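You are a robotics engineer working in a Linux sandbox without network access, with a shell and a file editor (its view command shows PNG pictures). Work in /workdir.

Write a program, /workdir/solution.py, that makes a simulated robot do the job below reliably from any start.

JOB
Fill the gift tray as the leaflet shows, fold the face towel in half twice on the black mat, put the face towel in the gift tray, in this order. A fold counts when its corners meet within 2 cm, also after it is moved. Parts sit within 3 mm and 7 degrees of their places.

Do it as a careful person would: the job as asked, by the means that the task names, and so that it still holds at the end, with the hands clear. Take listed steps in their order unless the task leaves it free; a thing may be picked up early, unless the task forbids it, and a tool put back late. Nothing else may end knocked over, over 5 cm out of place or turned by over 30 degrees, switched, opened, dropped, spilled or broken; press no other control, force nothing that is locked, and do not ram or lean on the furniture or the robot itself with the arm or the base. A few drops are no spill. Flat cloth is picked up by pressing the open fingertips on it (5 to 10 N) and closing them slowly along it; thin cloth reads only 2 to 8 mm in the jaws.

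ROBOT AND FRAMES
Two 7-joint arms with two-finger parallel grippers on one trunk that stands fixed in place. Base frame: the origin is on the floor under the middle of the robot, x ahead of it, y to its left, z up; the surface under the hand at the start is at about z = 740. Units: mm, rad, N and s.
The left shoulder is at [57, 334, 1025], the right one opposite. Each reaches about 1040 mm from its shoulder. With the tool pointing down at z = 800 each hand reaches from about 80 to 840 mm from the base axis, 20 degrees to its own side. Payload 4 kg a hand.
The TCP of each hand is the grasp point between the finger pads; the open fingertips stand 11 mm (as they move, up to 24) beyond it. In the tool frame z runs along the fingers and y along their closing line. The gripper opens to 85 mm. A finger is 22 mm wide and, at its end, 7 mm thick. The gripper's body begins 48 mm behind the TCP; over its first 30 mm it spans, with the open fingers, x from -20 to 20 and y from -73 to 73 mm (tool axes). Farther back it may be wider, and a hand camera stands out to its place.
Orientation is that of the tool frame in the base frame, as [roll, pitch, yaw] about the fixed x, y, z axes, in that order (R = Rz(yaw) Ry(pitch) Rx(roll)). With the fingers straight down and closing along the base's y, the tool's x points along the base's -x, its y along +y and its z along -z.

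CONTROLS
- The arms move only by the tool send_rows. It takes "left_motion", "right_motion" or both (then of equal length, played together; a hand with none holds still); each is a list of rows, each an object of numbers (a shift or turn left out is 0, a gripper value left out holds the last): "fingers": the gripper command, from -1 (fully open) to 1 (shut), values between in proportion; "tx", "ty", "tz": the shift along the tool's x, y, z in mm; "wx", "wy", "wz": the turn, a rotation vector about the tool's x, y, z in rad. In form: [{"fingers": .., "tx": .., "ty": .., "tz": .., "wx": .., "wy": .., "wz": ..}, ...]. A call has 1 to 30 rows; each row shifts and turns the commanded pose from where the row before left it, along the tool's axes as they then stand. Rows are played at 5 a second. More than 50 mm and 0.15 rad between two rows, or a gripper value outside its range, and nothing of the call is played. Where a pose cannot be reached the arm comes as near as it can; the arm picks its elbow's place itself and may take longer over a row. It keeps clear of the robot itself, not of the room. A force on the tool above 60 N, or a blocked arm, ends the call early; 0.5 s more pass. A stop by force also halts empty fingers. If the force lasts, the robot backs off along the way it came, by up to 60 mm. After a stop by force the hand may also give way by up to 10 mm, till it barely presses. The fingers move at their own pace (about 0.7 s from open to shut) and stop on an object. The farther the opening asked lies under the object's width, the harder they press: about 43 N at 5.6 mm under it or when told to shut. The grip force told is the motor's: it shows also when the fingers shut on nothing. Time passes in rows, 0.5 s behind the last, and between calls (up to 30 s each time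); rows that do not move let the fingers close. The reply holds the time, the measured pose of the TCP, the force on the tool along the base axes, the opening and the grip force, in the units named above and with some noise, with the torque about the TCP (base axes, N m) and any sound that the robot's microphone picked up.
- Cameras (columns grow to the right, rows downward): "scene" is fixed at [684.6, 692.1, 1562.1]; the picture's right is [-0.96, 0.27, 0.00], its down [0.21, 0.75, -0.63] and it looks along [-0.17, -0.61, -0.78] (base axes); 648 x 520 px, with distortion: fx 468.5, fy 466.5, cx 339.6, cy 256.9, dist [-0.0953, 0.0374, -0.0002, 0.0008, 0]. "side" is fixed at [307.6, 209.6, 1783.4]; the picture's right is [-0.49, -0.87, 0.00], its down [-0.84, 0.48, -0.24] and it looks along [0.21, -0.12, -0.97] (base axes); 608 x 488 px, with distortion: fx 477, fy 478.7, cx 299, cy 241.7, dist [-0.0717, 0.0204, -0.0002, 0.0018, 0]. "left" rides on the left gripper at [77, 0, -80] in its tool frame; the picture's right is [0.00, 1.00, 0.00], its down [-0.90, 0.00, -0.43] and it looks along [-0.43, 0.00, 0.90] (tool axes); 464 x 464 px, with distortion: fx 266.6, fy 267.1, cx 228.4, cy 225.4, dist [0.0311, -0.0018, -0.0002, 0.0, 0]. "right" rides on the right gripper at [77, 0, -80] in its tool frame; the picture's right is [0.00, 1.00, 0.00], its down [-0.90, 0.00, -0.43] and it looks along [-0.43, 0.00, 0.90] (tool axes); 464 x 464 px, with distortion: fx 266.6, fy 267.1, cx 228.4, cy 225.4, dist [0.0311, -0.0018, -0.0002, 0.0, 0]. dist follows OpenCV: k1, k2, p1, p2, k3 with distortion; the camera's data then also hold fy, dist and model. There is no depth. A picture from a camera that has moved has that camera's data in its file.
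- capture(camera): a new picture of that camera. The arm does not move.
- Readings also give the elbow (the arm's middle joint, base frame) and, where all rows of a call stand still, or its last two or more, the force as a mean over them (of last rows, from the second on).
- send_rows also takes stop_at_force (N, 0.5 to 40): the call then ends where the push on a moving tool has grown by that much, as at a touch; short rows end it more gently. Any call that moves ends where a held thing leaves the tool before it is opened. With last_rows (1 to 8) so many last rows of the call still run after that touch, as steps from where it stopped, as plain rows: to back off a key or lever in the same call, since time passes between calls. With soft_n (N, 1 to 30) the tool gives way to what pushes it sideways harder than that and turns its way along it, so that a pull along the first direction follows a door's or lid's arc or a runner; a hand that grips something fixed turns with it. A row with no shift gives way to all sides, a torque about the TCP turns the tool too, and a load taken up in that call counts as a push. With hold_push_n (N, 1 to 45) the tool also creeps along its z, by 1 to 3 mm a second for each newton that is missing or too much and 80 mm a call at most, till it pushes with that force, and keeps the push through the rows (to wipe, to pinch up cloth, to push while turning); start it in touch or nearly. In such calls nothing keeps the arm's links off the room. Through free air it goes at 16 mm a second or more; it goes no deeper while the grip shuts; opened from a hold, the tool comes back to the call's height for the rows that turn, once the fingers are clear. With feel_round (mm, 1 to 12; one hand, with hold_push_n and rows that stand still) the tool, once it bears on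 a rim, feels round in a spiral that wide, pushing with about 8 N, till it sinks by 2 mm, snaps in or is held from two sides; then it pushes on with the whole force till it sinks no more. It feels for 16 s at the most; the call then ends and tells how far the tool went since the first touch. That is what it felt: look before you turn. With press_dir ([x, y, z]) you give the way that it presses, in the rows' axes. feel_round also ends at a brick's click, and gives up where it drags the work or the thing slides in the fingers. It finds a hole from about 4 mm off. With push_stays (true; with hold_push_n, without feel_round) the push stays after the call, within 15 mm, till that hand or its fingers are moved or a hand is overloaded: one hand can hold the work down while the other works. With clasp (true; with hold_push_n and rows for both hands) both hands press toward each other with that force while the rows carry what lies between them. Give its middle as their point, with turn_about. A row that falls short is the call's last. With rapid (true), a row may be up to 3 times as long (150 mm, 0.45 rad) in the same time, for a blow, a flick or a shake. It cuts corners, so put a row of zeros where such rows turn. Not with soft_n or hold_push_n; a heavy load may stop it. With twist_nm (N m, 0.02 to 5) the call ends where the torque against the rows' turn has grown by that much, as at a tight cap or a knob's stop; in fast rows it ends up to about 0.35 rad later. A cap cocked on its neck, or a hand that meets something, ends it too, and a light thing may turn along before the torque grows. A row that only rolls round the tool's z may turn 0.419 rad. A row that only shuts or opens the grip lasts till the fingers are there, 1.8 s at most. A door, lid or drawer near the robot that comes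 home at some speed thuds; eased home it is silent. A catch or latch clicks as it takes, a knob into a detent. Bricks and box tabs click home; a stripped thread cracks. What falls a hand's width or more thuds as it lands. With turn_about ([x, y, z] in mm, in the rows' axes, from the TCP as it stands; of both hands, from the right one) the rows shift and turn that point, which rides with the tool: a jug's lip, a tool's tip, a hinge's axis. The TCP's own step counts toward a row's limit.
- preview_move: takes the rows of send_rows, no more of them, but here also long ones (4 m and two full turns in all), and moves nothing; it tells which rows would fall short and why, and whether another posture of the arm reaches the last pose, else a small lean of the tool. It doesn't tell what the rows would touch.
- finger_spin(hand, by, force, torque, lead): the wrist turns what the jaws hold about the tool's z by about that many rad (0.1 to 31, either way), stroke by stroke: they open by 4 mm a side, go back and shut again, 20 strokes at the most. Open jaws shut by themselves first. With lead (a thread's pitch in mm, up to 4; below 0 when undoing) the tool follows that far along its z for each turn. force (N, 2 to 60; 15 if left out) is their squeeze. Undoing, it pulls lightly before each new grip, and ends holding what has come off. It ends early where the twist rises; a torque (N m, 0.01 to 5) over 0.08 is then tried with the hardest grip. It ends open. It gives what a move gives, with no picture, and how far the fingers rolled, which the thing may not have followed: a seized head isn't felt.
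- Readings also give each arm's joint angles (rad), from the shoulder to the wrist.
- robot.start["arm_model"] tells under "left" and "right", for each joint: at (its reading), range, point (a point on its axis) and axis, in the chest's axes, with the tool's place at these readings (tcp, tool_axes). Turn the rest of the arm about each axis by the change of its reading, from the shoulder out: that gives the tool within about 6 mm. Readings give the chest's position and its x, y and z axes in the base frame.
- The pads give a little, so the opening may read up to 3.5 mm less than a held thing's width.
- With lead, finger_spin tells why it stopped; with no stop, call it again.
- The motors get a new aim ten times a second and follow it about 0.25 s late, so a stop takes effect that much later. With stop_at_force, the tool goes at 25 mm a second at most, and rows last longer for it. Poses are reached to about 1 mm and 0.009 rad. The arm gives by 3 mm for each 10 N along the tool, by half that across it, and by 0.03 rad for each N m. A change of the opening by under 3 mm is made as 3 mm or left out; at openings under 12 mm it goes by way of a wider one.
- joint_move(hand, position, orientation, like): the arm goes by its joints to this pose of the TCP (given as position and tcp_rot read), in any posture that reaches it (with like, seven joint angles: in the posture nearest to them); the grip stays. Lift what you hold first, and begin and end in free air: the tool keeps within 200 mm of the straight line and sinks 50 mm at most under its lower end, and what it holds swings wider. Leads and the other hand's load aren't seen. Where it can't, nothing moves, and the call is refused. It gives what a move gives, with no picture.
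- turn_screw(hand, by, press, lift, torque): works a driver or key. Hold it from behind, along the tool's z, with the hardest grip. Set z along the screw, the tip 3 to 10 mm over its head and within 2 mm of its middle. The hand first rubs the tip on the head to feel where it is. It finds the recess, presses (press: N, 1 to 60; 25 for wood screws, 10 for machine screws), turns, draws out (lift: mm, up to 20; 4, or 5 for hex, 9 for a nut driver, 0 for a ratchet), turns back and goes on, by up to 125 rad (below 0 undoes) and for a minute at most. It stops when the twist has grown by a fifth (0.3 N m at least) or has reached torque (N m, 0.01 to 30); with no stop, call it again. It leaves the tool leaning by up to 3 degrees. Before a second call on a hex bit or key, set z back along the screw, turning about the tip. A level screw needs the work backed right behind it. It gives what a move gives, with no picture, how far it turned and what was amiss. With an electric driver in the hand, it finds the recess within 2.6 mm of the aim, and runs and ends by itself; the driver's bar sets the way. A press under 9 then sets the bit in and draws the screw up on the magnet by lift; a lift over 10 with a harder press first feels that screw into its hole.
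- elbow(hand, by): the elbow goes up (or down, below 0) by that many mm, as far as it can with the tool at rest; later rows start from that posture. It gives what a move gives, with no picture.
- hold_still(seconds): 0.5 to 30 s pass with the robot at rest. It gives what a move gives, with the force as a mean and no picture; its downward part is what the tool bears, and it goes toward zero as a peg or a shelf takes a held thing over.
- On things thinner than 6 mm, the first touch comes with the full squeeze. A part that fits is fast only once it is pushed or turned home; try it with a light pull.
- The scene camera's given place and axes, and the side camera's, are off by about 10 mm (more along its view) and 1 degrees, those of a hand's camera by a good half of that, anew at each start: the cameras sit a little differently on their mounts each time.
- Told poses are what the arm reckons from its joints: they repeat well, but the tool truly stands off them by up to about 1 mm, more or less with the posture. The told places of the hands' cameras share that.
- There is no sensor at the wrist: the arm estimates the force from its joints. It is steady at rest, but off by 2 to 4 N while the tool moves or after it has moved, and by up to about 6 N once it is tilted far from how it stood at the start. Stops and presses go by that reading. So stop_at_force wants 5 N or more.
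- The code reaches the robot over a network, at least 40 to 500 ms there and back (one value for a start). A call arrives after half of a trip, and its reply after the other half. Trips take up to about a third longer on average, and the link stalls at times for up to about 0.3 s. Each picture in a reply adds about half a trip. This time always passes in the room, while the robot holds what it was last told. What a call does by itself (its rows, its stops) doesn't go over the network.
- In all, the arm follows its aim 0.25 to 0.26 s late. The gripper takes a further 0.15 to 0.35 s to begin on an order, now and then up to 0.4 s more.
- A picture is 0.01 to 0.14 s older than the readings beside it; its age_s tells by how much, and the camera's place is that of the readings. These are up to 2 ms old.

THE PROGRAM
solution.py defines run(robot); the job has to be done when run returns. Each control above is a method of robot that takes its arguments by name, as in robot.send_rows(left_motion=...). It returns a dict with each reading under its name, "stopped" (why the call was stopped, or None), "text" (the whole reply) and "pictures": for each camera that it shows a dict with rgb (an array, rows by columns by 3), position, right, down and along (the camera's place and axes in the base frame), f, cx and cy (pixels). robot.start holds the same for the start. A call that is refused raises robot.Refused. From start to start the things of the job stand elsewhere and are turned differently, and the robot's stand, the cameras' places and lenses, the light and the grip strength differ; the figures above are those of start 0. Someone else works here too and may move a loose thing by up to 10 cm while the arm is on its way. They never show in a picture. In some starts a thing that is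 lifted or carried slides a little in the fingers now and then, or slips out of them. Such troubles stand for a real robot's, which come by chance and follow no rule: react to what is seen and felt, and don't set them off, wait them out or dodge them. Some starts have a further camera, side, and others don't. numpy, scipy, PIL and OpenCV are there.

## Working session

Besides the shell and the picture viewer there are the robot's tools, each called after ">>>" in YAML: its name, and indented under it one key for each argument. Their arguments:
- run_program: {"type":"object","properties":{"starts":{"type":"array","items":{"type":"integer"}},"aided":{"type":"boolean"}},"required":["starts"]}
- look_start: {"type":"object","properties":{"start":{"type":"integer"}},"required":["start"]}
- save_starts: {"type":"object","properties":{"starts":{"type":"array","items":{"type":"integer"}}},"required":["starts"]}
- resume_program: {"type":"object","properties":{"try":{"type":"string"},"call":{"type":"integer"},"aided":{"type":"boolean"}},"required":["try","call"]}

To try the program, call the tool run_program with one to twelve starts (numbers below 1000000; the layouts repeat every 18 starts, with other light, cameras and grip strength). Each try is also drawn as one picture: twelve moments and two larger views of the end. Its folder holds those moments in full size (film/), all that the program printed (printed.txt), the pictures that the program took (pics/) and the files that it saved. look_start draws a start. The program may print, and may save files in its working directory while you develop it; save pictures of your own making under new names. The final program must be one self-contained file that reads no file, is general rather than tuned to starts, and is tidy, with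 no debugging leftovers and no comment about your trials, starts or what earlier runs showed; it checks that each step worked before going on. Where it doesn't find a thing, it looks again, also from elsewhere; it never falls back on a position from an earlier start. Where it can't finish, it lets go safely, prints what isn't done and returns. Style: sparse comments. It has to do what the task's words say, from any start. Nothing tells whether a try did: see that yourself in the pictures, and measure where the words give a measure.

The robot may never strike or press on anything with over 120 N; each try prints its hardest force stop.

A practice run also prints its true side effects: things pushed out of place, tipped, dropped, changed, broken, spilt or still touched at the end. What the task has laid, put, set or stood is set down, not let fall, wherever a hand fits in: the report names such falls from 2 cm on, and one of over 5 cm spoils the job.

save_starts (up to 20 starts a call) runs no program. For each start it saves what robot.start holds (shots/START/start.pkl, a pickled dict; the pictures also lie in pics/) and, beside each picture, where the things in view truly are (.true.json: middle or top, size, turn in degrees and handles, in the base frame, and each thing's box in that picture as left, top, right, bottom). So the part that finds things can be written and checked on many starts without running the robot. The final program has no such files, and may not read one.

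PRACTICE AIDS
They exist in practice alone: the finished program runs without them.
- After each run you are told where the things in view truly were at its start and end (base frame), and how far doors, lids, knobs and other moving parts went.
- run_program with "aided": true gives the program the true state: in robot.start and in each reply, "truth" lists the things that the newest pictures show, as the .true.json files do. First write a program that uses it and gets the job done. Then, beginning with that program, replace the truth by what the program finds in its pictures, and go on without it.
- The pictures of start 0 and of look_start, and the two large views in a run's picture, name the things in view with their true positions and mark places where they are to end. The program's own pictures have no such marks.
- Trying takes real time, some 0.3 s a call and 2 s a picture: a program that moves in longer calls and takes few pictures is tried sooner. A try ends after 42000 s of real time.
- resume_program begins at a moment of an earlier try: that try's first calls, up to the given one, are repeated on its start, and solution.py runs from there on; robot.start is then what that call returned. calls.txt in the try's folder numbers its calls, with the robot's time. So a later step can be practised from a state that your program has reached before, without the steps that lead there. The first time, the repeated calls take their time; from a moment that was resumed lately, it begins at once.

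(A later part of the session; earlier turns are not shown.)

```bash
cd /workdir && ls && wc -l src/* && cat dev/mk.sh && cat src/a_head.py src/b_view.py
```

```text
dev
pics
runs
shots
solution.py
src
start0
view
  135 src/a_head.py
  206 src/b_view.py
  240 src/c_things.py
  149 src/d_hands.py
  258 src/e_room.py
  316 src/f_fill.py
  103 src/g_cloth.py
  305 src/h_towel.py
  180 src/i_fold.py
   11 src/z_run.py
 1903 total
#!/bin/bash
# mk.sh [extra files]: development build;  mk.sh final: clean build
cd /workdir
if [ "$1" = final ]; then cat src/*.py | grep -v '#D$' > solution.py; else cat src/*.py dev/debug.py "$@" > solution.py; fi
python -m py_compile solution.py && rm -rf __pycache__
"""Fill the gift tray, fold the face towel twice on the mat and lay it in the tray.

Lengths are in mm and angles in rad, in the base frame unless a comment says otherwise.
"""
from copy import copy
from dataclasses import dataclass, replace
from itertools import permutations, product

import cv2
import numpy as np
from scipy.ndimage import gaussian_filter1d, maximum_filter1d
from scipy.optimize import least_squares
from scipy.spatial.transform import Rotation

PI = np.pi
SIDES = ("left", "right")
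SIGN = {"left": 1, "right": -1}
OTHER = {"left": "right", "right": "left"}

TABLE_Z = 740.0
MAT_Z = 742.0
MAT_SIZE = (340.0, 430.0)

# Tray frame: origin in the middle of its top, x towards the pockets.
TRAY_SIZE = (305.5, 192.0)
TRAY_HEIGHT = 30.0
BAY_X, BAY_SIZE = -31.8, (230.0, 181.7)
BAY_DEPTH = 25.0
POCKET_X, POCKET_DEPTH = 117.8, 17.5


class Trouble(Exception):
    """A step that could not be done."""


class Slip(Trouble):
    """The held thing has left the fingers."""


class Unseen(Trouble):
    """A thing is not in the picture."""


# ---------------------------------------------------------------- geometry

def unit(v):
    v = np.asarray(v, float)
    return v / (np.linalg.norm(v, axis=-1, keepdims=True) + 1e-12)


def norm(v):
    return np.linalg.norm(v, axis=-1)


def heading(angle):
    return np.stack([np.cos(angle), np.sin(angle)], -1)


def angle_of(v):
    return np.arctan2(v[..., 1], v[..., 0])


def across(v):
    return np.stack([-v[..., 1], v[..., 0]], -1)


def wrap(angle, period=2 * PI):
    return (angle + period / 2) % period - period / 2


def pose(xy, z, yaw=0.0, tilt=(0.0, 0.0)):
    """Place, yaw about the vertical, then a tilt that swings the lower end towards `tilt`."""
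    return np.array([xy[0], xy[1], z, yaw, tilt[0], tilt[1]], float)


def turn_of(q):
    return (Rotation.from_rotvec([q[5], -q[4], 0]) * Rotation.from_rotvec([0, 0, q[3]])).as_matrix()


def pose_of(place, turn, near_yaw=0.0):
    tilt = -unit(turn[:2, 2]) * np.arccos(np.clip(turn[2, 2], -1, 1))
    x_axis = Rotation.from_rotvec([-tilt[1], tilt[0], 0]).apply(turn[:, 0])
    return np.r_[place, near_yaw + wrap(angle_of(x_axis) - near_yaw), tilt]


def to_base(q, points):
    return np.asarray(points, float) @ turn_of(q).T + q[:3]


def to_local(q, points):
    return (np.asarray(points, float) - q[:3]) @ turn_of(q)


def carried(q, hand, new_hand):
    """The pose of a held thing after the hand has moved."""
    turn = turn_of(new_hand) @ turn_of(hand).T
    return pose_of(new_hand[:3] + turn @ (q[:3] - hand[:3]), turn @ turn_of(q))


def raised(q, by):
    return q + [0, 0, by, 0, 0, 0]


def at_height(q, z):
    return raised(q, z - q[2])


def flat(xy, z=0.0):
    xy = np.asarray(xy, float)
    return np.concatenate([xy, np.broadcast_to(z, xy.shape[:-1])[..., None]], -1)


def rectangle(size, centre=(0, 0), step=6.0, inset=3.0):
    """Points along a rectangle's sides, with their outward normals."""
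    points, normals = [], []
    for axis, side in product((0, 1), (1, -1)):
        half = size[1 - axis] / 2 - inset
        normal = np.eye(2)[axis] * side
        along = np.linspace(-half, half, max(3, int(2 * half / step)))
        points.append(centre + normal * size[axis] / 2 + np.outer(along, across(normal)))
        normals.append(np.tile(normal, (len(along), 1)))
    return np.vstack(points), np.vstack(normals)


def circle(diameter, centre=(0, 0), count=28):
    normals = heading(np.arange(count) * 2 * PI / count)
    return centre + normals * diameter / 2, normals


def box_gap(q, size, xy):
    """Distance of points outside a level rectangle; below 0 inside."""
    ahead = heading(q[3])
    offset = np.asarray(xy, float) - q[:2]
    over = np.abs(np.stack([offset @ ahead, offset @ across(ahead)], -1)) - np.divide(size, 2)
    return norm(np.maximum(over, 0)) + np.minimum(over.max(-1), 0)


# ---------------------------------------------------------------- pictures

def band(x, low, high, soft):
    return np.clip(np.minimum(x - low, high - x) / soft + 0.5, 0, 1)


def sample(image, uv):
    uv = np.asarray(uv, np.float32)
    grid = uv if uv.ndim == 3 else uv.reshape(1, -1, 2)
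    found = cv2.remap(image, grid, None, cv2.INTER_LINEAR, borderMode=cv2.BORDER_CONSTANT)
    return found.reshape(uv.shape[:-1] + image.shape[2:])


class View:
    """A hand camera's picture. `mount` is that camera's shift and turn from its told place."""

    def __init__(self, picture, mount, opening=85.0):
        self.mount = mount
        self.told_eye = np.array(picture["position"], float)
        self.told_axes = np.array([picture["right"], picture["down"], picture["along"]], float)
        self.lens = np.array([[picture["f"], 0, picture["cx"]],
                              [0, picture.get("fy", picture["f"]), picture["cy"]], [0, 0, 1.0]])
        self.dist = np.array(picture.get("dist", np.zeros(5)), float)
        raw = cv2.GaussianBlur(picture["rgb"].astype(np.float32) / 255, (0, 0), 0.6)
        self.clear = self.past_fingers(raw.shape[:2], opening)
        self.rgb = self.balanced(raw)
        self.hue, self.sat, self.val = cv2.split(cv2.cvtColor(self.rgb, cv2.COLOR_RGB2HSV))
        self.tints = {}

    def past_fingers(self, shape, opening):
        """1 where the gripper does not block the view."""
        inner = opening / 250
        finger = np.array([[inner - 0.05, 0.2], [inner, 0.13], [inner + 0.16, 0.13], [inner + 0.45, 0.4],
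                           [2, 0.4], [2, 2], [0, 2], [0, 0.66], [inner - 0.05, 0.66], [inner - 0.02, 0.45],
                           [inner - 0.05, 0.33]])
        clear = np.zeros(shape, np.float32)
        clear[2:-2, 2:-2] = 1
        for side in (1, -1):
            corners = finger * [side, 1] * np.diag(self.lens)[:2] + self.lens[:2, 2]
            cv2.fillPoly(clear, [corners.astype(np.int32)], 0)
        return clear

    def balanced(self, raw):
        """The picture with the grey of the table and mat made neutral."""
        gain = np.ones(3, np.float32)
        pixels = raw[::3, ::3][self.clear[::3, ::3] > 0]
        pixels = pixels[(pixels.max(1) < 0.97) & (pixels.max(1) > 0.15)]
        for limit in (0.2, 0.1):
            tinted = pixels * gain
            grey = pixels[np.ptp(tinted, axis=1) < limit * tinted.max(1)]
            if len(grey) > 300:
                gain = np.median(grey.mean(1, keepdims=True) / grey, axis=0)
        return raw * gain

    @property
    def eye(self):
        return self.told_eye + self.mount[:3] @ self.told_axes

    @property
    def axes(self):
        return Rotation.from_rotvec(self.mount[3:]).as_matrix() @ self.told_axes

    def project(self, points):
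        seen = (np.asarray(points, float) - self.eye) @ self.axes.T
        x, y = np.moveaxis(np.clip(seen[..., :2] / np.maximum(seen[..., 2:], 1e-3), -1.6, 1.6), -1, 0)
        k1, k2, p1, p2, k3 = self.dist
        r2 = x * x + y * y
        gain = 1 + r2 * (k1 + r2 * (k2 + r2 * k3))
        bent = np.stack([x * gain + 2 * p1 * x * y + p2 * (r2 + 2 * x * x),
                         y * gain + 2 * p2 * x * y + p1 * (r2 + 2 * y * y)], -1)
        return bent * np.diag(self.lens)[:2] + self.lens[:2, 2]

    def on_plane(self, uv, z):
        ideal = cv2.undistortPoints(np.asarray(uv, float).reshape(-1, 1, 2), self.lens, self.dist)[:, 0]
        rays = flat(ideal, 1.0) @ self.axes
        return self.eye + rays * (z - self.eye[2]) / np.minimum(rays[:, 2:], -0.05)

    def sees(self, points):
        return sample(self.clear, self.project(points)) > 0.99

    def without(self, bodies):
        """This view with what lies behind the hulls of some point sets left out."""
        view = copy(self)
        view.clear = self.clear.copy()
        for points in bodies:
            hull = cv2.convexHull(np.round(self.project(points)).astype(np.int32))
            cv2.fillConvexPoly(view.clear, hull, 0)
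            cv2.polylines(view.clear, [hull], True, 0, 3)
        return view

    def tint(self, low, high, sat, val=0.12):
        """0 to 1: how well each pixel lies in a range of hues, in degrees."""
        key = (low, high, sat, val)
        if key not in self.tints:
            hue = (self.hue - low + 30) % 360 - 30
            self.tints[key] = band(hue, 0, high - low, 4) * band(self.sat, sat, 9, 0.1) * band(self.val, val, 9, 0.06)
        return self.tints[key]


class Grid:
    """A plan of the table."""

    def __init__(self, low, high, cell):
        self.low, self.cell = np.array(low, float), cell
        xs, ys = (np.arange(a, b, cell) for a, b in zip(low, high))
        self.xy = np.stack(np.meshgrid(xs, ys), -1)

    def plan(self, views, image_of, z):
        """Mean of the views' images on the plane at z, and where any of them sees it."""
        total = count = 0
        for view in views:
            uv = view.project(flat(self.xy, z))
            seen = sample(view.clear, uv) > 0.99
            total, count = total + sample(image_of(view), uv) * seen, count + seen
        return (total / np.maximum(count, 1)).astype(np.float32), count > 0

    def cells(self, xy):
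        return (np.asarray(xy, float) - self.low) / self.cell


def find_rectangle(grid, likeness, size, yaws):
    """Best (score, place, yaw) of a rectangle that is like the thing inside and unlike it round about."""
    span = np.arange(-(n := int(np.hypot(*size) / 2 / grid.cell) + 6), n + 1) * grid.cell
    offsets = np.stack(np.meshgrid(span, span), -1)
    best = (-np.inf, None, None)
    for yaw in yaws:
        gap = box_gap(pose((0, 0), 0, yaw), size, offsets)
        inside, rim, ring = gap < 0, (gap < 0) & (gap > -25), (gap > 3) & (gap < 25)
        kernel = (inside / inside.sum() + rim / rim.sum() - ring / ring.sum()) / 3
        score = cv2.filter2D(likeness, -1, kernel.astype(np.float32), borderType=cv2.BORDER_CONSTANT)
        at = np.unravel_index(score.argmax(), score.shape)
        if score[at] > best[0]:
            best = (float(score[at]), grid.xy[at], yaw)
    return best


def find_edges(view, image, points, tangents, outward, reach):
    """Where `image` rises most in the outward direction near each outline point.

    Returns the places in the picture, the normals there and the strength of each edge.
    """
    uv = view.project(points)
    normal = unit(across(view.project(points + tangents) - uv))
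    normal *= np.sign(np.sum(normal * (view.project(points + outward) - uv), 1))[:, None]
    steps = np.arange(-reach - 1.5, reach + 1.6, 0.5)
    line = uv[:, None] + normal[:, None] * steps[:, None]
    profile = sum(sample(image, line + side * across(normal)[:, None]) for side in (-1, 0, 1)) / 3
    rise = profile[:, 4:] - profile[:, :-4]
    rise = norm(rise) if rise.ndim == 3 else rise
    index = np.argmax(rise[:, 1:-1] * (1 - 0.4 * (steps[3:-3] / reach) ** 2), 1) + 1
    before, peak, after = (rise[np.arange(len(uv)), index + k] for k in (-1, 0, 1))
    shift = np.clip((after - before) / np.maximum(2 * (2 * peak - before - after), 1e-6), -1, 1)
    usable = (sample(view.clear, line).min(1) > 0.99) & (peak >= np.maximum(before, after))
    return uv + normal * (steps[index + 2] + shift / 2)[:, None], normal, peak * usable


def fit_outline(views, outline, start, spread, reaches, mount_spread=None):
    """Move a thing's pose until its outline lies on the pictures' edges.

    outline(view, pose) yields (image, points, tangents, outward), the vectors in the thing's frame.
    With mount_spread the camera's mount is fitted too. Returns the pose and the share of the
    visible outline that lies on an edge.
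    """
    mount = views[0].mount
    free = 6 if mount_spread is None else 12
    prior = np.r_[start, mount][:free]
    scale = np.r_[spread, () if mount_spread is None else mount_spread]
    state, visible = np.zeros(free), 0

    def apply(x):
        values = prior + x * scale
        if free > 6:
            mount[:] = values[6:]
        return values[:6]

    def misses(x):
        q = apply(x)
        return np.concatenate([np.sum((view.project(to_base(q, points)) - edge) * normal, 1)
                               for view, points, edge, normal, _ in matches])

    for reach in reaches:
        q, matches, visible = apply(state), [], 0
        turn = turn_of(q)
        for view in views:
            for image, points, tangents, outward in outline(view, q):
                if not len(points):
                    continue
                placed = to_base(q, points)
                edge, normal, strength = find_edges(view, image, placed, tangents @ turn.T,
                                                    outward @ turn.T, reach)
                found = strength > 0.025
                visible += view.sees(placed).sum()
                matches.append((view, points[found], edge[found], normal[found], strength[found]))
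        if sum(len(match[1]) for match in matches) < 12:
            return apply(np.zeros(free)), 0.0
        weight = np.sqrt(np.minimum(np.concatenate([match[4] for match in matches]) / 0.1, 1))
        soft = reach / 4

        def cost(x):
            miss = misses(x) / soft
            return np.r_[weight * soft * np.sign(miss) * np.sqrt(np.log1p(miss ** 2)), x * 0.7]

        state = least_squares(cost, state, method="lm", max_nfev=8 * free).x
    return apply(state), float(np.sum(np.abs(misses(state)) < 1.2) / max(visible, 1))
```

```bash
cd /workdir && cat src/d_hands.py src/z_run.py dev/debug.py
```

```text
# ---------------------------------------------------------------- hands

# A hand's pose has z pointing back along the tool, the jaws closing along y and the camera towards -x.
TOOL_AXES = np.diag([-1.0, 1.0, -1.0])
ROW_KEYS = ("tx", "ty", "tz", "wx", "wy", "wz")
WRIST_LENGTH, NEAREST, REACH = 309.5, 265.0, 724.0
WRIST_TURN = (0.1, 5.55)
OPEN = 85.0


def shoulder(side):
    return np.array([60.0, 330.0 * SIGN[side], 1025.0])


def azimuth(side, place):
    return angle_of(np.asarray(place)[:2] - shoulder(side)[:2])


def stretch(side, q):
    return norm(to_base(q, (0, 0, WRIST_LENGTH)) - shoulder(side))


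def leaned(side, q):
    """The pose, leaned outwards or inwards as far as it takes to reach it."""
    q = np.array(q, float)
    while not NEAREST < stretch(side, q) < REACH and norm(q[4:]) < 1.1:
        q[4:] += 0.01 * heading(azimuth(side, q)) * np.sign(stretch(side, q) - REACH + 1)
    return q


def wrist_yaws(side, place, yaw, period=2 * PI):
    """The yaws equal to this one that the wrist can take up at that place."""
    low, high = WRIST_TURN
    start = azimuth(side, place)
    return start + SIGN[side] * np.arange((SIGN[side] * (yaw - start) - low) % period + low, high, period)


def nearest_yaw(side, place, yaw):
    start = azimuth(side, place)
    return start + SIGN[side] * np.clip(SIGN[side] * (yaw - start), *WRIST_TURN)


def tip_length(opening):
    """How far the fingertips stand beyond the TCP."""
    return np.sqrt(57.15 ** 2 - (opening / 2 - 5) ** 2) - 33.15


def gripper_points(opening):
    half, tip = opening / 2, tip_length(opening)
    slices = [(-tip, 11, half + 7), (15 - tip, 11, half + 10), (35 - tip, 12, half + 16), (30, 18, half / 2 + 44)]
    points = [(x * a, y * b, z) for z, x, outer in slices for y in (half, outer) for a in (-1, 0, 1) for b in (-1, 1)]
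    points += product((-22, 22), (-70, -45, -20, 0, 20, 45, 70), (48, 75))
    points += product((-100, -77, -55), (-22, 0, 22), (58, 100))
    return np.vstack([points] + [flat(circle(width, count=12)[0], z) for width, z in ((100, 85), (110, 130), (170, 180))])


class Hands:
    def __init__(self, robot):
        self.robot, self.readings = robot, robot.start
        self.mount = {side: np.zeros(6) for side in SIDES}

    def read(self, side, name):
        return np.array(self.readings[f"{side}_{name}"], float)

    def width(self, side):
        return float(self.read(side, "grip_width"))

    def holds(self, side):
        return self.width(side) > 1.5 and self.read(side, "grip_force") > 3

    def pose(self, side):
        place = self.read(side, "position")
        turn = Rotation.from_euler("xyz", self.read(side, "tcp_rot")).as_matrix() @ TOOL_AXES
        roll = 2.9 - self.read(side, "joint angles")[6]
        return pose_of(place, turn, azimuth(side, place) + SIGN[side] * roll)

    def rows(self, side, path, widths):
        rows = []
        for before, after in zip([self.pose(side)] + path, path):
            axes = turn_of(before) @ TOOL_AXES
            turn = Rotation.from_matrix(axes.T @ turn_of(after) @ TOOL_AXES).as_rotvec()
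            rows.append(dict(zip(ROW_KEYS, np.r_[(after[:3] - before[:3]) @ axes, turn].tolist())))
        if widths is not None:
            for row, width in zip(rows, np.broadcast_to(widths, len(rows))):
                row["fingers"] = float(np.clip(1 - 2 * width / OPEN, -1, 1))
        return rows

    def play(self, paths, widths=None, slack=15.0, **options):
        """Follow lists of poses together. True if a touch ended the move."""
        count = max(map(len, paths.values()))
        rows = {side: self.rows(side, path, (widths or {}).get(side)) for side, path in paths.items()}
        for first in range(0, count, 30):
            motions = {f"{side}_motion": rows[side][first:first + 30] for side in paths}
            self.readings = self.robot.send_rows(**motions, **options)
            log_call(self, paths, min(first + 30, count) - 1, options)  #D
            stopped = self.readings["stopped"]
            if stopped and "left the tool" in stopped:
                raise Slip("it slipped out of the fingers")
            if stopped and "stop_at_force" in options:
                return True
            if stopped and "feel_round" not in options:
                raise Trouble(stopped)
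            for side, path in paths.items():
                miss = norm(self.pose(side)[:3] - path[min(first + 30, count) - 1][:3])
                if miss > slack and "hold_push_n" not in options:
                    raise Trouble(f"the {side} hand fell short of its aim")
        return False

    def paths(self, goals, step):
        """Straight lines through each hand's poses, which the hands pass at the same times."""
        paths = {side: [self.pose(side)] for side in goals}
        stops = {side: np.reshape(goals[side], (-1, 6)) for side in goals}
        for leg in range(max(map(len, stops.values()))):
            gaps = {side: leaned(side, poses[min(leg, len(poses) - 1)]) - paths[side][-1] for side, poses in stops.items()}
            count = 1 + int(max(max(norm(gap[:3]) / step, (abs(gap[3]) + norm(gap[4:])) / 0.135) for gap in gaps.values()))
            for side, gap in gaps.items():
                paths[side] += list(paths[side][-1] + np.outer(np.arange(1, count + 1) / count, gap))
        return {side: path[1:] + path[-1:] for side, path in paths.items()}

    def move(self, goals, widths=None, step=42.0, **options):
        return self.play(self.paths(goals, step), widths, **options)

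    def travel(self, goals, height, widths=None, slack=15.0):
        """Go to each hand's goal, no lower than `height` on the way across."""
        here = {side: self.pose(side) for side in goals}
        legs = [{side: at_height(q, max(q[2], height)) for side, q in ends.items()} for ends in (here, goals)] + [goals]
        if all(q[2] > height - 2 for q in goals.values()):
            del legs[1]
        if all(q[2] > height - 2 for q in here.values()):
            del legs[0]
        self.move({side: [leg[side] for leg in legs] for side in goals}, widths, slack=slack)

    def settle(self, side, goal):
        for _ in range(3):
            miss = goal - self.pose(side)
            if norm(miss[:2]) < 0.4 and abs(miss[2]) < 1.5 and norm(miss[3:]) < 0.008:
                break
            self.move({side: goal - 0.35 * np.clip(miss, -1, 1) * [1, 1, 1, 0, 0, 0]}, step=15)

    def grip(self, widths, count=1, **options):
        ramps = {side: np.linspace(self.width(side), width, count + 1)[1:] for side, width in widths.items()}
        self.play({side: [self.pose(side)] * count for side in widths}, ramps, **options)

    def look(self, side):
        reply = self.robot.capture(camera=side)
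        log_capture(self, side, reply)  #D
        return View(reply["pictures"][side], self.mount[side], self.width(side))


def run(robot):
    hands = Hands(robot)
    table = Table(hands)
    try:
        table.survey()
        Filler(table).fill()
        Folder(table).finish()
    except Trouble as trouble:
        print("Not done:", trouble)

# ---- development logging
import time as _time, json as _json
np.set_printoptions(precision=2, suppress=True, linewidth=250)
_D = {"truth": {}, "t": 0, "n": 0, "f": None, "t0": _time.time()}


def log(*a):
    if _D["f"] is None:
        _D["f"] = open("log.txt", "w") if not _D.get("offline") else __import__("sys").stdout
    print(f"{_D['t']:6.1f}", *[round(float(x), 2) if isinstance(x, (float, np.floating)) else x for x in a], file=_D["f"], flush=True)


def _take_truth(reply):
    _D["t"] = reply.get("t", _D["t"])
    for t in reply.get("truth", []) or []:
        _D["truth"][t["name"] + ("_top" if "top" in t else "")] = t


def log_call(hands, paths, k, options):
    r = hands.readings
    _D["n"] += 1
    _take_truth(r)
    with open("moves.txt", "a") as f:
        for s, p in paths.items():
            print(_D["n"], r["t"], s, hands.pose(s), "miss", hands.pose(s) - p[k], "w", r[s + "_grip_width"], r[s + "_grip_force"], "F", r[s + "_ft_force"], "j7", r[s + "_joint angles"][6], options, (r["stopped"] or "")[:90], file=f)
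    if r["stopped"] and "as was asked" not in r["stopped"]:
        log("STOP", r["stopped"][:200])
    for l in r["text"].split("\n"):
        if any(w in l.lower() for w in ("sound", "thud", "fell short", "short", "click")):
            log("TEXT", l[:250])


def log_capture(hands, side, reply):
    _D["n"] += 1
    _take_truth(reply)
    with open("shots.jsonl", "a") as f:
        print(_json.dumps({"n": _D["n"], "t": _D["t"], "side": side, "mount": hands.mount[side].tolist(), "hand": hands.pose(side).tolist(), "width": hands.width(side), "truth": _D["truth"]}), file=f)


def error(part, q):
    t = _D["truth"].get(part.name)
    if t is None or q is None:
        return ""
    e = to_base(q, (0, 0, part.height / 2)) - t["centre"]
    return f"err {e.round(1)} tilt {t['tilt']}" + (f" dyaw {np.rad2deg(wrap(q[3] - np.deg2rad(t['yaw']) - PI / 2, PI)):.1f}" if part.box else "")


_print = print
def print(*a, **k):
    if "file" not in k:
        log("PRINT", *a)
    _print(*a, **k)


def tray_error(q):
    T = _D["truth"]
    if "gift tray" not in T or q is None:
        return ""
    t = T["gift tray"]
    return f"err {(q[:3] - t['centre'] - [0, 0, 15]).round(1)} {np.rad2deg(wrap(q[3] - np.deg2rad(t['yaw']) - PI / 2, PI)):.1f}"


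def in_hand(view, part, q, hand):
    f, share = fit_part([view], part, q, (0.5, 0.5, 4, 0.01, 0.01, 0.01))
    return to_local(hand, f[:3]) - to_local(hand, q[:3]), share, error(part, q)


def test_drop(filler, side, part):
    pass


def towel_truth(hands=None):
    if hands is not None:
        r = hands.robot.capture(camera="scene")
        _take_truth(r)
        with open("shots.jsonl", "a") as f:
            print(_json.dumps({"n": 0, "t": _D["t"], "side": "scene", "mount": [0] * 6, "hand": [0] * 6, "width": 85, "truth": _D["truth"]}), file=f)
    t = _D["truth"].get("face towel")
    if t is None:
        return ""
    c = np.array(t["own_corners"])
    return f"TRUE {c.astype(int).tolist()} open {t['lies_open']} top {t['top_z']} sides {norm(c - np.roll(c, -1, 0)).round().astype(int).tolist()}".replace(", ", ",")


def corner_truth(corner):
    t = _D["truth"].get("face towel")
    if t is None:
        return ""
    c = np.array(t["own_corners"])
    i = norm(c[:, :2] - corner.place).argmin()
    return f"nearest {'ABCD'[i]} off {(corner.place - c[i, :2]).round()} z {c[i, 2]}"


Corner.__repr__ = lambda c: f"<{c.place[0]:.0f},{c.place[1]:.0f} @{np.rad2deg(angle_of(c.inward)):.0f} f{c.flaw:.1f}>"


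def side_look(towel, side, xy, yaw, z=850, lean=0.6):
    """dev: an oblique picture of the cloth at xy"""
    q = hand_at(np.r_[np.asarray(xy) - 150 * heading(yaw), z], nearest_yaw(side, xy, yaw), lean)
    towel.hands.travel({side: q}, 900, {side: OPEN}, 80)
    towel.hands.look(side)
    towel.hands.move({side: at_height(q, 950) * [1, 1, 1, 1, 0, 0]}, slack=80)


def fold_truth():
    t = _D["truth"].get("face towel")
    if t is None:
        return ""
    c = np.array(t["own_corners"])
    d = norm(c[:, None, :2] - c[None, :, :2])
    return f"AB {d[0,1]:.0f} CD {d[2,3]:.0f} AD {d[0,3]:.0f} BC {d[1,2]:.0f} AC {d[0,2]:.0f} BD {d[1,3]:.0f} B-A {(c[1]-c[0]).astype(int)} C-D {(c[2]-c[3]).astype(int)} D-A {(c[3]-c[0]).astype(int)}"
```

```bash
cd /workdir && cat src/g_cloth.py src/h_towel.py
```

```text
# ---------------------------------------------------------------- the towel in pictures

TOWEL_SHORT, TOWEL_LONG = 250.0, 350.0
CLOTH_Z = 746.0


@dataclass(frozen=True)
class Corner:
    place: np.ndarray
    inward: np.ndarray
    flaw: float     # 0 for a sharp right angle with straight sides, over 4 for a poor one
    angle: float = PI / 2
    held_by: str = None


def towel_image(view):
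    """0 to 1: how much of each pixel is towel."""
    yellow, chroma = view.tint(*TOWEL_TINT), view.sat * view.val
    usual = np.median(chroma[yellow > 0.9]) if (yellow > 0.9).any() else 1.0
    not_wood = band(view.rgb @ np.float32([-1, 2, -1]) / (view.rgb.sum(-1) + 0.05), 0.055, 9, 0.03)
    return band(view.hue, *TOWEL_TINT[:2], 4) * np.minimum(chroma / min(0.8 * usual, 0.3), not_wood)


class Outline:
    """The towel's outline on the plane at z, counterclockwise, a point to every 2 mm."""

    def __init__(self, view, centre, z=CLOTH_Z):
        self.view, self.z = view, z
        grid = Grid(np.subtract(centre, 400), np.add(centre, 400), 1.6)
        towel, seen = grid.plan([view], towel_image, z)
        contours = cv2.findContours((towel > 0.5).astype(np.uint8), cv2.RETR_EXTERNAL, cv2.CHAIN_APPROX_NONE)[0]
        cells = max(contours, key=cv2.contourArea, default=np.zeros((1, 1, 2), np.int32))
        self.area = cv2.contourArea(cells) * grid.cell ** 2
        if self.area < 2500:
            raise Unseen("it is not to be seen")
        cells = cells[::-1 if cv2.contourArea(cells, True) < 0 else 1, 0]
        ring = gaussian_filter1d(grid.low + cells * grid.cell, 1.2, axis=0, mode="wrap")
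        run = np.r_[0, np.cumsum(norm(np.diff(ring, axis=0)))]
        self.points = np.stack([np.interp(np.arange(0, run[-1], 2.0), run, column) for column in ring.T], -1)
        seen = cv2.erode(seen.astype(np.uint8), np.ones((5, 5)))
        self.seen = sample(seen.astype(np.float32), grid.cells(self.points)) > 0.99
        self.centre = self.points.mean(0)

    def corners(self):
        points, count = self.points, len(self.points)
        back, ahead = (unit(np.roll(points, shift, 0) - points) for shift in (9, -9))
        sharpness = np.where(np.sum(across(ahead) * back, 1) > 0, np.sum(back * ahead, 1), -1)
        found = []
        for i in np.flatnonzero((sharpness == maximum_filter1d(sharpness, 17, mode="wrap")) & (sharpness > -0.75)):
            arms = [(i + sense * np.arange(4, 21)) % count for sense in (-1, 1)]
            if not self.seen[i]:
                continue
            middles = [points[arm].mean(0) for arm in arms]
            ways = [unit(points[arm[9:]].mean(0) - points[arm[:8]].mean(0)) for arm in arms]
            bent = sum(np.std(points[arm] @ across(way)) for arm, way in zip(arms, ways))
            angle = np.arccos(np.clip(ways[0] @ ways[1], -1, 1))
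            normals = across(np.array(ways))
            meet = np.linalg.lstsq(normals, np.sum(normals * middles, 1), rcond=0.1)[0]
            blunt = norm(meet - points[i])
            inward = unit(middles[0] + middles[1] - 2 * points[i]) if blunt > 6 else unit(ways[0] + ways[1])
            found.append(Corner(meet if blunt < 6 else points[i] - inward, inward,
                                abs(angle - PI / 2) / 0.17 + bent / 0.7 + max(blunt - 2, 0) / 1.5, angle))
        return sorted(found, key=lambda corner: corner.flaw)

    def corner_near(self, xy, within):
        near = [corner for corner in self.corners() if norm(corner.place - xy) < within]
        return min(near, key=lambda corner: corner.flaw + norm(corner.place - xy) * 4 / within, default=None)

    def edge_share(self, start, end):
        """How much of the way between two places runs along an edge of the cloth that is in view."""
        way = unit(end - start)
        along, aside = np.arange(40, norm(end - start) - 40, 3.0), np.arange(-16, 16.1, 1.0)
        uv = self.view.project(flat(start + along[:, None, None] * way + aside[:, None] * across(way), self.z + 3))
        shade = gaussian_filter1d(np.log(sample(self.view.rgb, uv).sum(-1) + 0.1), 1.5, axis=0)
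        slope = np.abs(shade[:, 3:] - shade[:, :-3])
        seen = sample(self.view.clear, uv).min(1) > 0.99
        total = 0 * slope[0]
        for row in np.minimum(slope[seen] / 0.1, 1):
            total = np.maximum(total, maximum_filter1d(total, 3) - 0.3) + row
        return total.max() / max(seen.sum(), 40)

    def box(self):
        """The four corners of the smallest rectangle round it: near right, far right, far left, near left."""
        corners = cv2.boxPoints(cv2.minAreaRect(self.points.astype(np.float32))).astype(float)
        return corners[np.argsort(angle_of(corners - corners.mean(0)))]

    def axes(self):
        """The directions of its box, away from the robot and to the left, and its size along them."""
        box = self.box()
        sides = np.array([box[1] - box[0], box[3] - box[0]])
        return unit(sides), norm(sides)

    def reach(self, origin, way, within=12.0):
        """How far the cloth reaches from a place in a direction; NaN if its edge there is not in view."""
        offsets = self.points[self.seen] - origin
        ahead = offsets[np.abs(offsets @ across(way)) < within] @ way
        ahead = ahead[ahead > max(ahead.max(initial=0) - 8, 10)]
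        return np.median(ahead) if len(ahead) > 3 else np.nan

    def width(self, origin, way):
        return self.reach(origin, way) + self.reach(origin, -way)


# ---------------------------------------------------------------- holding cloth

PINCH_Z = 768.5     # of the TCP, with the fingertips on one layer
HANG_Z = 1190.0
LAYER = 5.5
DEPTH = 14.0        # of a pinch from the edge that the jaws close across
INSET = 20.0        # of a pinch from the corner


@dataclass(frozen=True)
class Pinch:
    place: np.ndarray
    ridge: np.ndarray       # the jaws close across this direction
    opening: float = 36.0
    layers: int = 1
    tilt: tuple = (0.0, 0.0)


def corner_pinches(corner):
    """The ways to take a corner: across either of its edges, or across its tip if that is folded."""
    if corner.angle < 1.15:
        return [Pinch(corner.place + 30 * corner.inward, corner.inward, 44.0)]
    ridges = {sense: heading(angle_of(corner.inward) + sense * min(corner.angle, 2.0) / 2) for sense in (1, -1)}
    return [Pinch(corner.place + INSET * ridge - sense * DEPTH * across(ridge), ridge) for sense, ridge in ridges.items()]


class Cloth:
    """Looking at the towel, and taking, moving and letting go of it."""

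    def __init__(self, table):
        self.table, self.hands = table, table.hands
        self.trail = {}     # for each hand that holds cloth, the angle from its yaw to where the cloth runs

    def outline(self, side, z=CLOTH_Z):
        hidden = [part.hull(q) for part, q in self.table.places.items()]
        hidden += [to_base(self.hands.pose(other), gripper_points(10)[:-24]) for other in self.trail if other != side]
        return Outline(self.hands.look(side).without(hidden), self.hands.pose(side)[:2], z)

    def overview(self, xy, height=1140.0, z=CLOTH_Z, side="left"):
        """The outline from a hand that goes over xy."""
        goal = self.table.outlook(side, xy, height)
        if not self.trail:
            self.table.make_room(side, goal, xy - (0, 100 * SIGN[side]))
        self.hands.travel({side: goal}, OVER_Z, {side: OPEN}, 80)
        outline = self.outline(side, z)
        log("overview", outline.area, outline.box().round().astype(int).tolist(), outline.corners()[:5], towel_truth())  #D
        return outline

    def find(self, xy):
        """The whole outline of the towel, which was last near xy."""
        mat = self.table.mat[:2]
        for place in (xy, mat - (0, 250), mat + (0, 250), mat + (130, 0), mat - (130, 0)):
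            try:
                outline = self.overview(place - (35, 0), side=self.nearer_hand(place))
                if outline.seen.all():
                    return outline
                return self.overview(outline.centre - (35, 0), 1180, side=self.nearer_hand(outline.centre))
            except Unseen:
                continue
        raise Unseen("it is not to be seen")

    def nearer_hand(self, xy):
        return "left" if xy[1] > self.table.mat[1] - 90 else "right"

    def pinch_pose(self, side, pinch):
        """(cost, pose), if it may be with the camera over the ridge."""
        options = []
        for yaw in wrist_yaws(side, pinch.place, angle_of(pinch.ridge), PI):
            q = leaned(side, pose(pinch.place, PINCH_Z + self.table.floor_at(pinch.place) - MAT_Z, yaw, pinch.tilt))
            q[:2] -= 22 * q[4:]
            gap = self.table.gap(to_base(q, gripper_points(pinch.opening))).min()
            uneven = abs((q[4:] - pinch.tilt) @ across(pinch.ridge))
            lean = norm(q[4:] - pinch.tilt)
            options.append((max(8 - gap, 0) + 3 * (heading(yaw) @ pinch.ridge > 0) + 30 * uneven + 40 * lean ** 2, q))
        return cheapest(options)

    def pinch(self, side, pinch):
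        hands, q = self.hands, self.pinch_pose(side, pinch)[1]
        over = raised(q, 16 + 8 * pinch.layers)
        hands.travel({side: over}, 880, {side: pinch.opening})
        if not hands.move({side: raised(q, -14)}, step=4, stop_at_force=5):
            raise Trouble("the fingers found no towel")
        touch = hands.pose(side)  #D
        hands.grip({side: 0}, int(pinch.opening / 3.6), hold_push_n=7)
        log("   pinch", side, touch[:3], touch[4:], hands.pose(side)[2], "w", hands.width(side), hands.read(side, "grip_force"))  #D
        self.trail[side] = wrap(angle_of(pinch.ridge) - q[3])
        if hands.width(side) < 1.5:
            raise Trouble("the fingers did not get hold of the towel")

    def corner_pinch(self, side, corner, along):
        """(cost, pinch) for a corner; `along` is the edge to be held, or None."""
        options = []
        for pinch in corner_pinches(corner):
            off = 0 if along is None else np.arccos(np.clip(pinch.ridge @ along, -1, 1))
            if along is not None and off < 0.25 and corner.angle > 1.15:
                pinch = replace(pinch, ridge=along)
            liked = pinch.ridge @ (0, -SIGN[side])
            options.append((self.pinch_pose(side, pinch)[0] + 40 * off - liked, pinch))
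        return cheapest(options)

    def take_corner(self, side, corner, along=None):
        """Look at a corner from close by, and pinch it."""
        q = self.pinch_pose(side, self.corner_pinch(side, corner, along)[1])[1]
        self.hands.travel({side: at_height(q, 880)}, 880, {side: OPEN})
        close = self.outline(side).corner_near(corner.place, 25)
        log("corner", side, corner, close, corner_truth(close or corner))  #D
        if close is None:
            raise Trouble("the towel's corner is not where it was")
        self.pinch(side, self.corner_pinch(side, close, along)[1])
        self.trail[side] = wrap(angle_of(close.inward if along is None else along) - self.hands.pose(side)[3])

    def holding(self, side, xy, z, inward):
        """The pose that holds the cloth at xy with the cloth leaving the fingers in that direction."""
        near = self.hands.pose(side)[3] if len(self.trail) > 1 else azimuth(side, xy) + SIGN[side] * np.mean(WRIST_TURN)
        q = pose(xy, z, nearest_yaw(side, xy, near + wrap(angle_of(np.asarray(inward, float)) - self.trail[side] - near)))
        while q[2] < OVER_Z and self.table.gap(to_base(leaned(side, q), gripper_points(45))).min() < 5:
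            q = raised(q, 5)
        return q

    def both(self, centre, span, z):
        """Poses for both hands side by side, with the cloth running from one to the other."""
        return {side: self.holding(side, np.add(centre, (0, SIGN[side] * span / 2)), z, (0, -SIGN[side]))
                for side in SIDES}

    def span(self):
        return norm(self.hands.pose("left")[:3] - self.hands.pose("right")[:3])

    def move(self, goals, step=30.0, **options):
        touched = self.hands.move(goals, step=step, **options)
        if any(self.hands.width(side) < 1.5 for side in self.trail):
            raise Slip("it slipped out of the fingers")
        return touched

    def sweep(self, stops, step=25.0):
        self.move({side: [stop[side] for stop in stops] for side in stops[0]}, step)

    def release(self, *sides):
        hands = self.hands
        openings = {side: hands.width(side) + 40 for side in sides}
        for side in sides:
            self.trail.pop(side, None)
        hands.grip(openings, 9)
        hands.move({side: raised(hands.pose(side), 36) for side in sides}, step=10)
        hands.move({side: raised(hands.pose(side), 80) for side in sides})

    def let_go(self):
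        """After a step has failed: lay down on the mat what the hands still hold, and lift them."""
        hands, centre = self.hands, self.table.mat[:2] + (0, 90)
        for side in [side for side in self.trail if hands.width(side) < 1.5]:
            self.release(side)
        if any(hands.pose(side)[2] > 880 for side in self.trail):
            stops = [(centre + (90, 0), max(hands.pose(side)[2] for side in self.trail)), (centre - (140, 0), PINCH_Z + 28)]
            if len(self.trail) > 1:
                self.sweep([self.both(xy, self.span(), z) for xy, z in stops])
            else:
                side, = self.trail
                self.table.make_room(side, centre)
                self.sweep([{side: self.holding(side, xy, z, (1, 0))} for xy, z in stops])
        if self.trail:
            self.release(*self.trail)


# ---------------------------------------------------------------- spreading the towel out

class Spreader:
    def __init__(self, cloth):
        self.cloth, self.table, self.hands = cloth, cloth.table, cloth.hands
        self.tried = []

    def right_edge(self):
        """The least y at which the towel and the hands keep clear of the tray."""
        table = self.table
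        tray = to_base(table.tray, flat(rectangle(TRAY_SIZE, inset=0)[0]))[:, 1].max()
        parts = max([part.hull(table.pocket(part))[:, 1].max() for part in table.filled], default=-np.inf)
        return max(table.mat[1] - TOWEL_LONG / 2, tray + 24, parts + 44)

    def middle(self):
        return np.array([self.table.mat[0], self.right_edge() + TOWEL_LONG / 2])

    def is_spread(self, outline):
        corners = [outline.corner_near(xy, 22) for xy in outline.box()]
        if any(corner is None for corner in corners):
            return False
        places = np.array([corner.place for corner in corners])
        misses = norm(places - np.roll(places, -1, 0)) - [TOWEL_SHORT, TOWEL_LONG] * 2
        log("   flat?", corners, misses, outline.area / (TOWEL_LONG * TOWEL_SHORT), places.mean(0) - self.middle())  #D
        return (np.abs(misses).max() < 14 and max(corner.flaw for corner in corners) < 9
                and outline.area > 0.96 * TOWEL_LONG * TOWEL_SHORT and abs(outline.axes()[0][0, 1]) < 0.2
                and norm(places.mean(0) - self.middle()) < 55)

    def spread(self):
        """Bring the towel to lie flat on the mat, a long side towards the robot, and return its outline."""
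        for _ in range(8):
            outline = self.cloth.find(self.middle())
            if self.is_spread(outline):
                return outline
            if box_gap(self.table.mat, MAT_SIZE, outline.centre) > 30 or outline.centre[1] < self.right_edge():
                self.fetch(outline)
            elif corners := self.long_side(outline) or self.long_side(self.lay_diagonal(outline)):
                self.lay_flat(corners)
            self.cloth.let_go()
        raise Trouble("it does not come to lie flat")

    def fetch(self, outline):
        """Take the towel anywhere and lift it over the mat."""
        cloth = self.cloth
        places = [xy for xy in Grid(outline.centre - 120, outline.centre + 120, 30).xy.reshape(-1, 2)
                  if cv2.pointPolygonTest(outline.points.astype(np.float32), xy.tolist(), True) > 20]
        pinches = [Pinch(xy, heading(angle), 56.0, 8) for xy in places + [outline.centre] for angle in (0, 0.8, 1.6, 2.4)]
        side, pinch = min(product(SIDES, pinches), key=lambda option: cloth.pinch_pose(*option)[0]
                          + sum(10 for place in self.tried[-3:] if norm(option[1].place - place) < 20))
        self.tried.append(pinch.place)
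        self.table.make_room(side, pinch.place, self.middle())
        cloth.pinch(side, pinch)
        cloth.move({side: at_height(self.hands.pose(side), 1130)}, slack=80)

    def loose_corner(self, outline):
        """The corner that looks most like one of the towel's own, and has not just been tried."""
        def cost(corner):
            again = sum(norm(corner.place - place) < 20 for place in self.tried[-3:])
            return (corner.flaw - norm(corner.place - outline.centre) / 12 + 6 * again
                    + self.cloth.corner_pinch("left", corner, None)[0] / 2)

        corner = min(outline.corners(), key=cost, default=None)
        if corner is None:
            raise Trouble("it shows no corner")
        self.tried.append(corner.place)
        return corner

    def trail_out(self):
        """Hang the towel from the left hand and draw it along the table.

        Returns the corner at its tail, and whether it is long enough to be held by the opposite one.
        """
        cloth, table, way = self.cloth, self.table, unit((-0.35, 1))
        start = np.array([table.mat[0] + 25, max(self.right_edge() + 10, table.mat[1] - 60)])
        table.make_room("left", start)
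        cloth.move({"left": [raised(self.hands.pose("left"), 60), cloth.holding("left", start, HANG_Z, -way)]})
        cloth.move({"left": cloth.holding("left", start + 400 * way, 965, -way)}, 22)
        self.hands.travel({"right": table.outlook("right", start + 70 * way, 960)}, 960, {"right": OPEN})
        outline = cloth.outline("right")
        tip = outline.points[np.argmin(outline.points @ way)]
        log("tail", tip, (tip - start) @ way, outline.corner_near(tip, 25), towel_truth())  #D
        return outline.corner_near(tip, 25) or Corner(tip, way, 9.0), (tip - start) @ way < 105

    def lay_diagonal(self, outline):
        """Get hold of two opposite corners and lay the towel down between them; the right hand keeps its hold."""
        cloth, table, hands = self.cloth, self.table, self.hands
        corner = self.loose_corner(outline)
        for _ in range(3):
            table.make_room("left", corner.place)
            cloth.take_corner("left", corner)
            corner, opposite = self.trail_out()
            if opposite:
                break
            cloth.move({"left": at_height(hands.pose("left") - [0, 40, 0, 0, 0, 0], PINCH_Z + 45)}, 22)
            cloth.release("left")
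        else:
            raise Trouble("its corners do not come apart")
        cloth.take_corner("right", corner)
        span = np.hypot(TOWEL_LONG, TOWEL_SHORT) - 2 * np.hypot(INSET, DEPTH)
        y = min(self.right_edge() + 34 + span, table.mat[1] + 305) - span / 2
        front, middle, back = (np.array([table.mat[0] + x, y]) for x in (-175, -35, 115))
        cloth.move({"right": raised(hands.pose("right"), 40)})
        cloth.sweep([cloth.both(middle, span - 70, 1010)])
        cloth.move(cloth.both(middle, span, 1010), 4, stop_at_force=6)
        span = cloth.span()
        log("diagonal", span, *[hands.read(side, "ft_force") for side in SIDES], towel_truth(hands))  #D
        cloth.sweep([cloth.both(front, span, 1000), cloth.both(back, span, PINCH_Z + 8)])
        cloth.release("left")
        return cloth.overview(back + (-140, 60), 1060)

    def long_side(self, outline):
        """For each hand a corner of a long side that nothing covers, or None."""
        corners = [corner for corner in outline.corners() if corner.flaw < 14]
        for side, trail in self.cloth.trail.items():
            q = self.hands.pose(side)
            corners.append(Corner(q[:2] - INSET * heading(q[3] + trail), heading(q[3] + trail), 0.0, held_by=side))
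        options = []
        for left, right in permutations(corners, 2):
            way = left.place - right.place
            if way[1] > 150 and (off := abs(norm(way) - TOWEL_LONG)) < 28:
                share = outline.edge_share(left.place, right.place)
                log("   side", left, right, off, share)  #D
                if share > 0.7:
                    options.append(((left.flaw + right.flaw) / 60 + off / 150 - share, {"left": left, "right": right}))
        return cheapest(options)[1]

    def lay_flat(self, corners):
        """Take a long side by its corners and draw the towel out on the mat towards the robot."""
        cloth, hands, middle = self.cloth, self.hands, self.middle()
        if "right" in cloth.trail and not corners["right"].held_by:
            cloth.release("right")
        for side in SIDES:
            if side not in cloth.trail:
                cloth.take_corner(side, corners[side], unit(corners[OTHER[side]].place - corners[side].place))
        cloth.move({side: raised(hands.pose(side), 50) for side in SIDES})
        cloth.sweep([cloth.both(middle + (100, 0), 280, 1050)])
        cloth.move(cloth.both(middle + (100, 0), TOWEL_LONG - 2 * INSET + 2, 1050), 4, stop_at_force=6)
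        span = cloth.span()
        log("edge", span, *[hands.read(side, "ft_force") for side in SIDES], towel_truth(hands))  #D
        cloth.sweep([cloth.both(middle + (x, 0), span, z) for x, z in ((165, 1010), (-85, 800), (-115, PINCH_Z + 5))])
        cloth.release(*SIDES)
```

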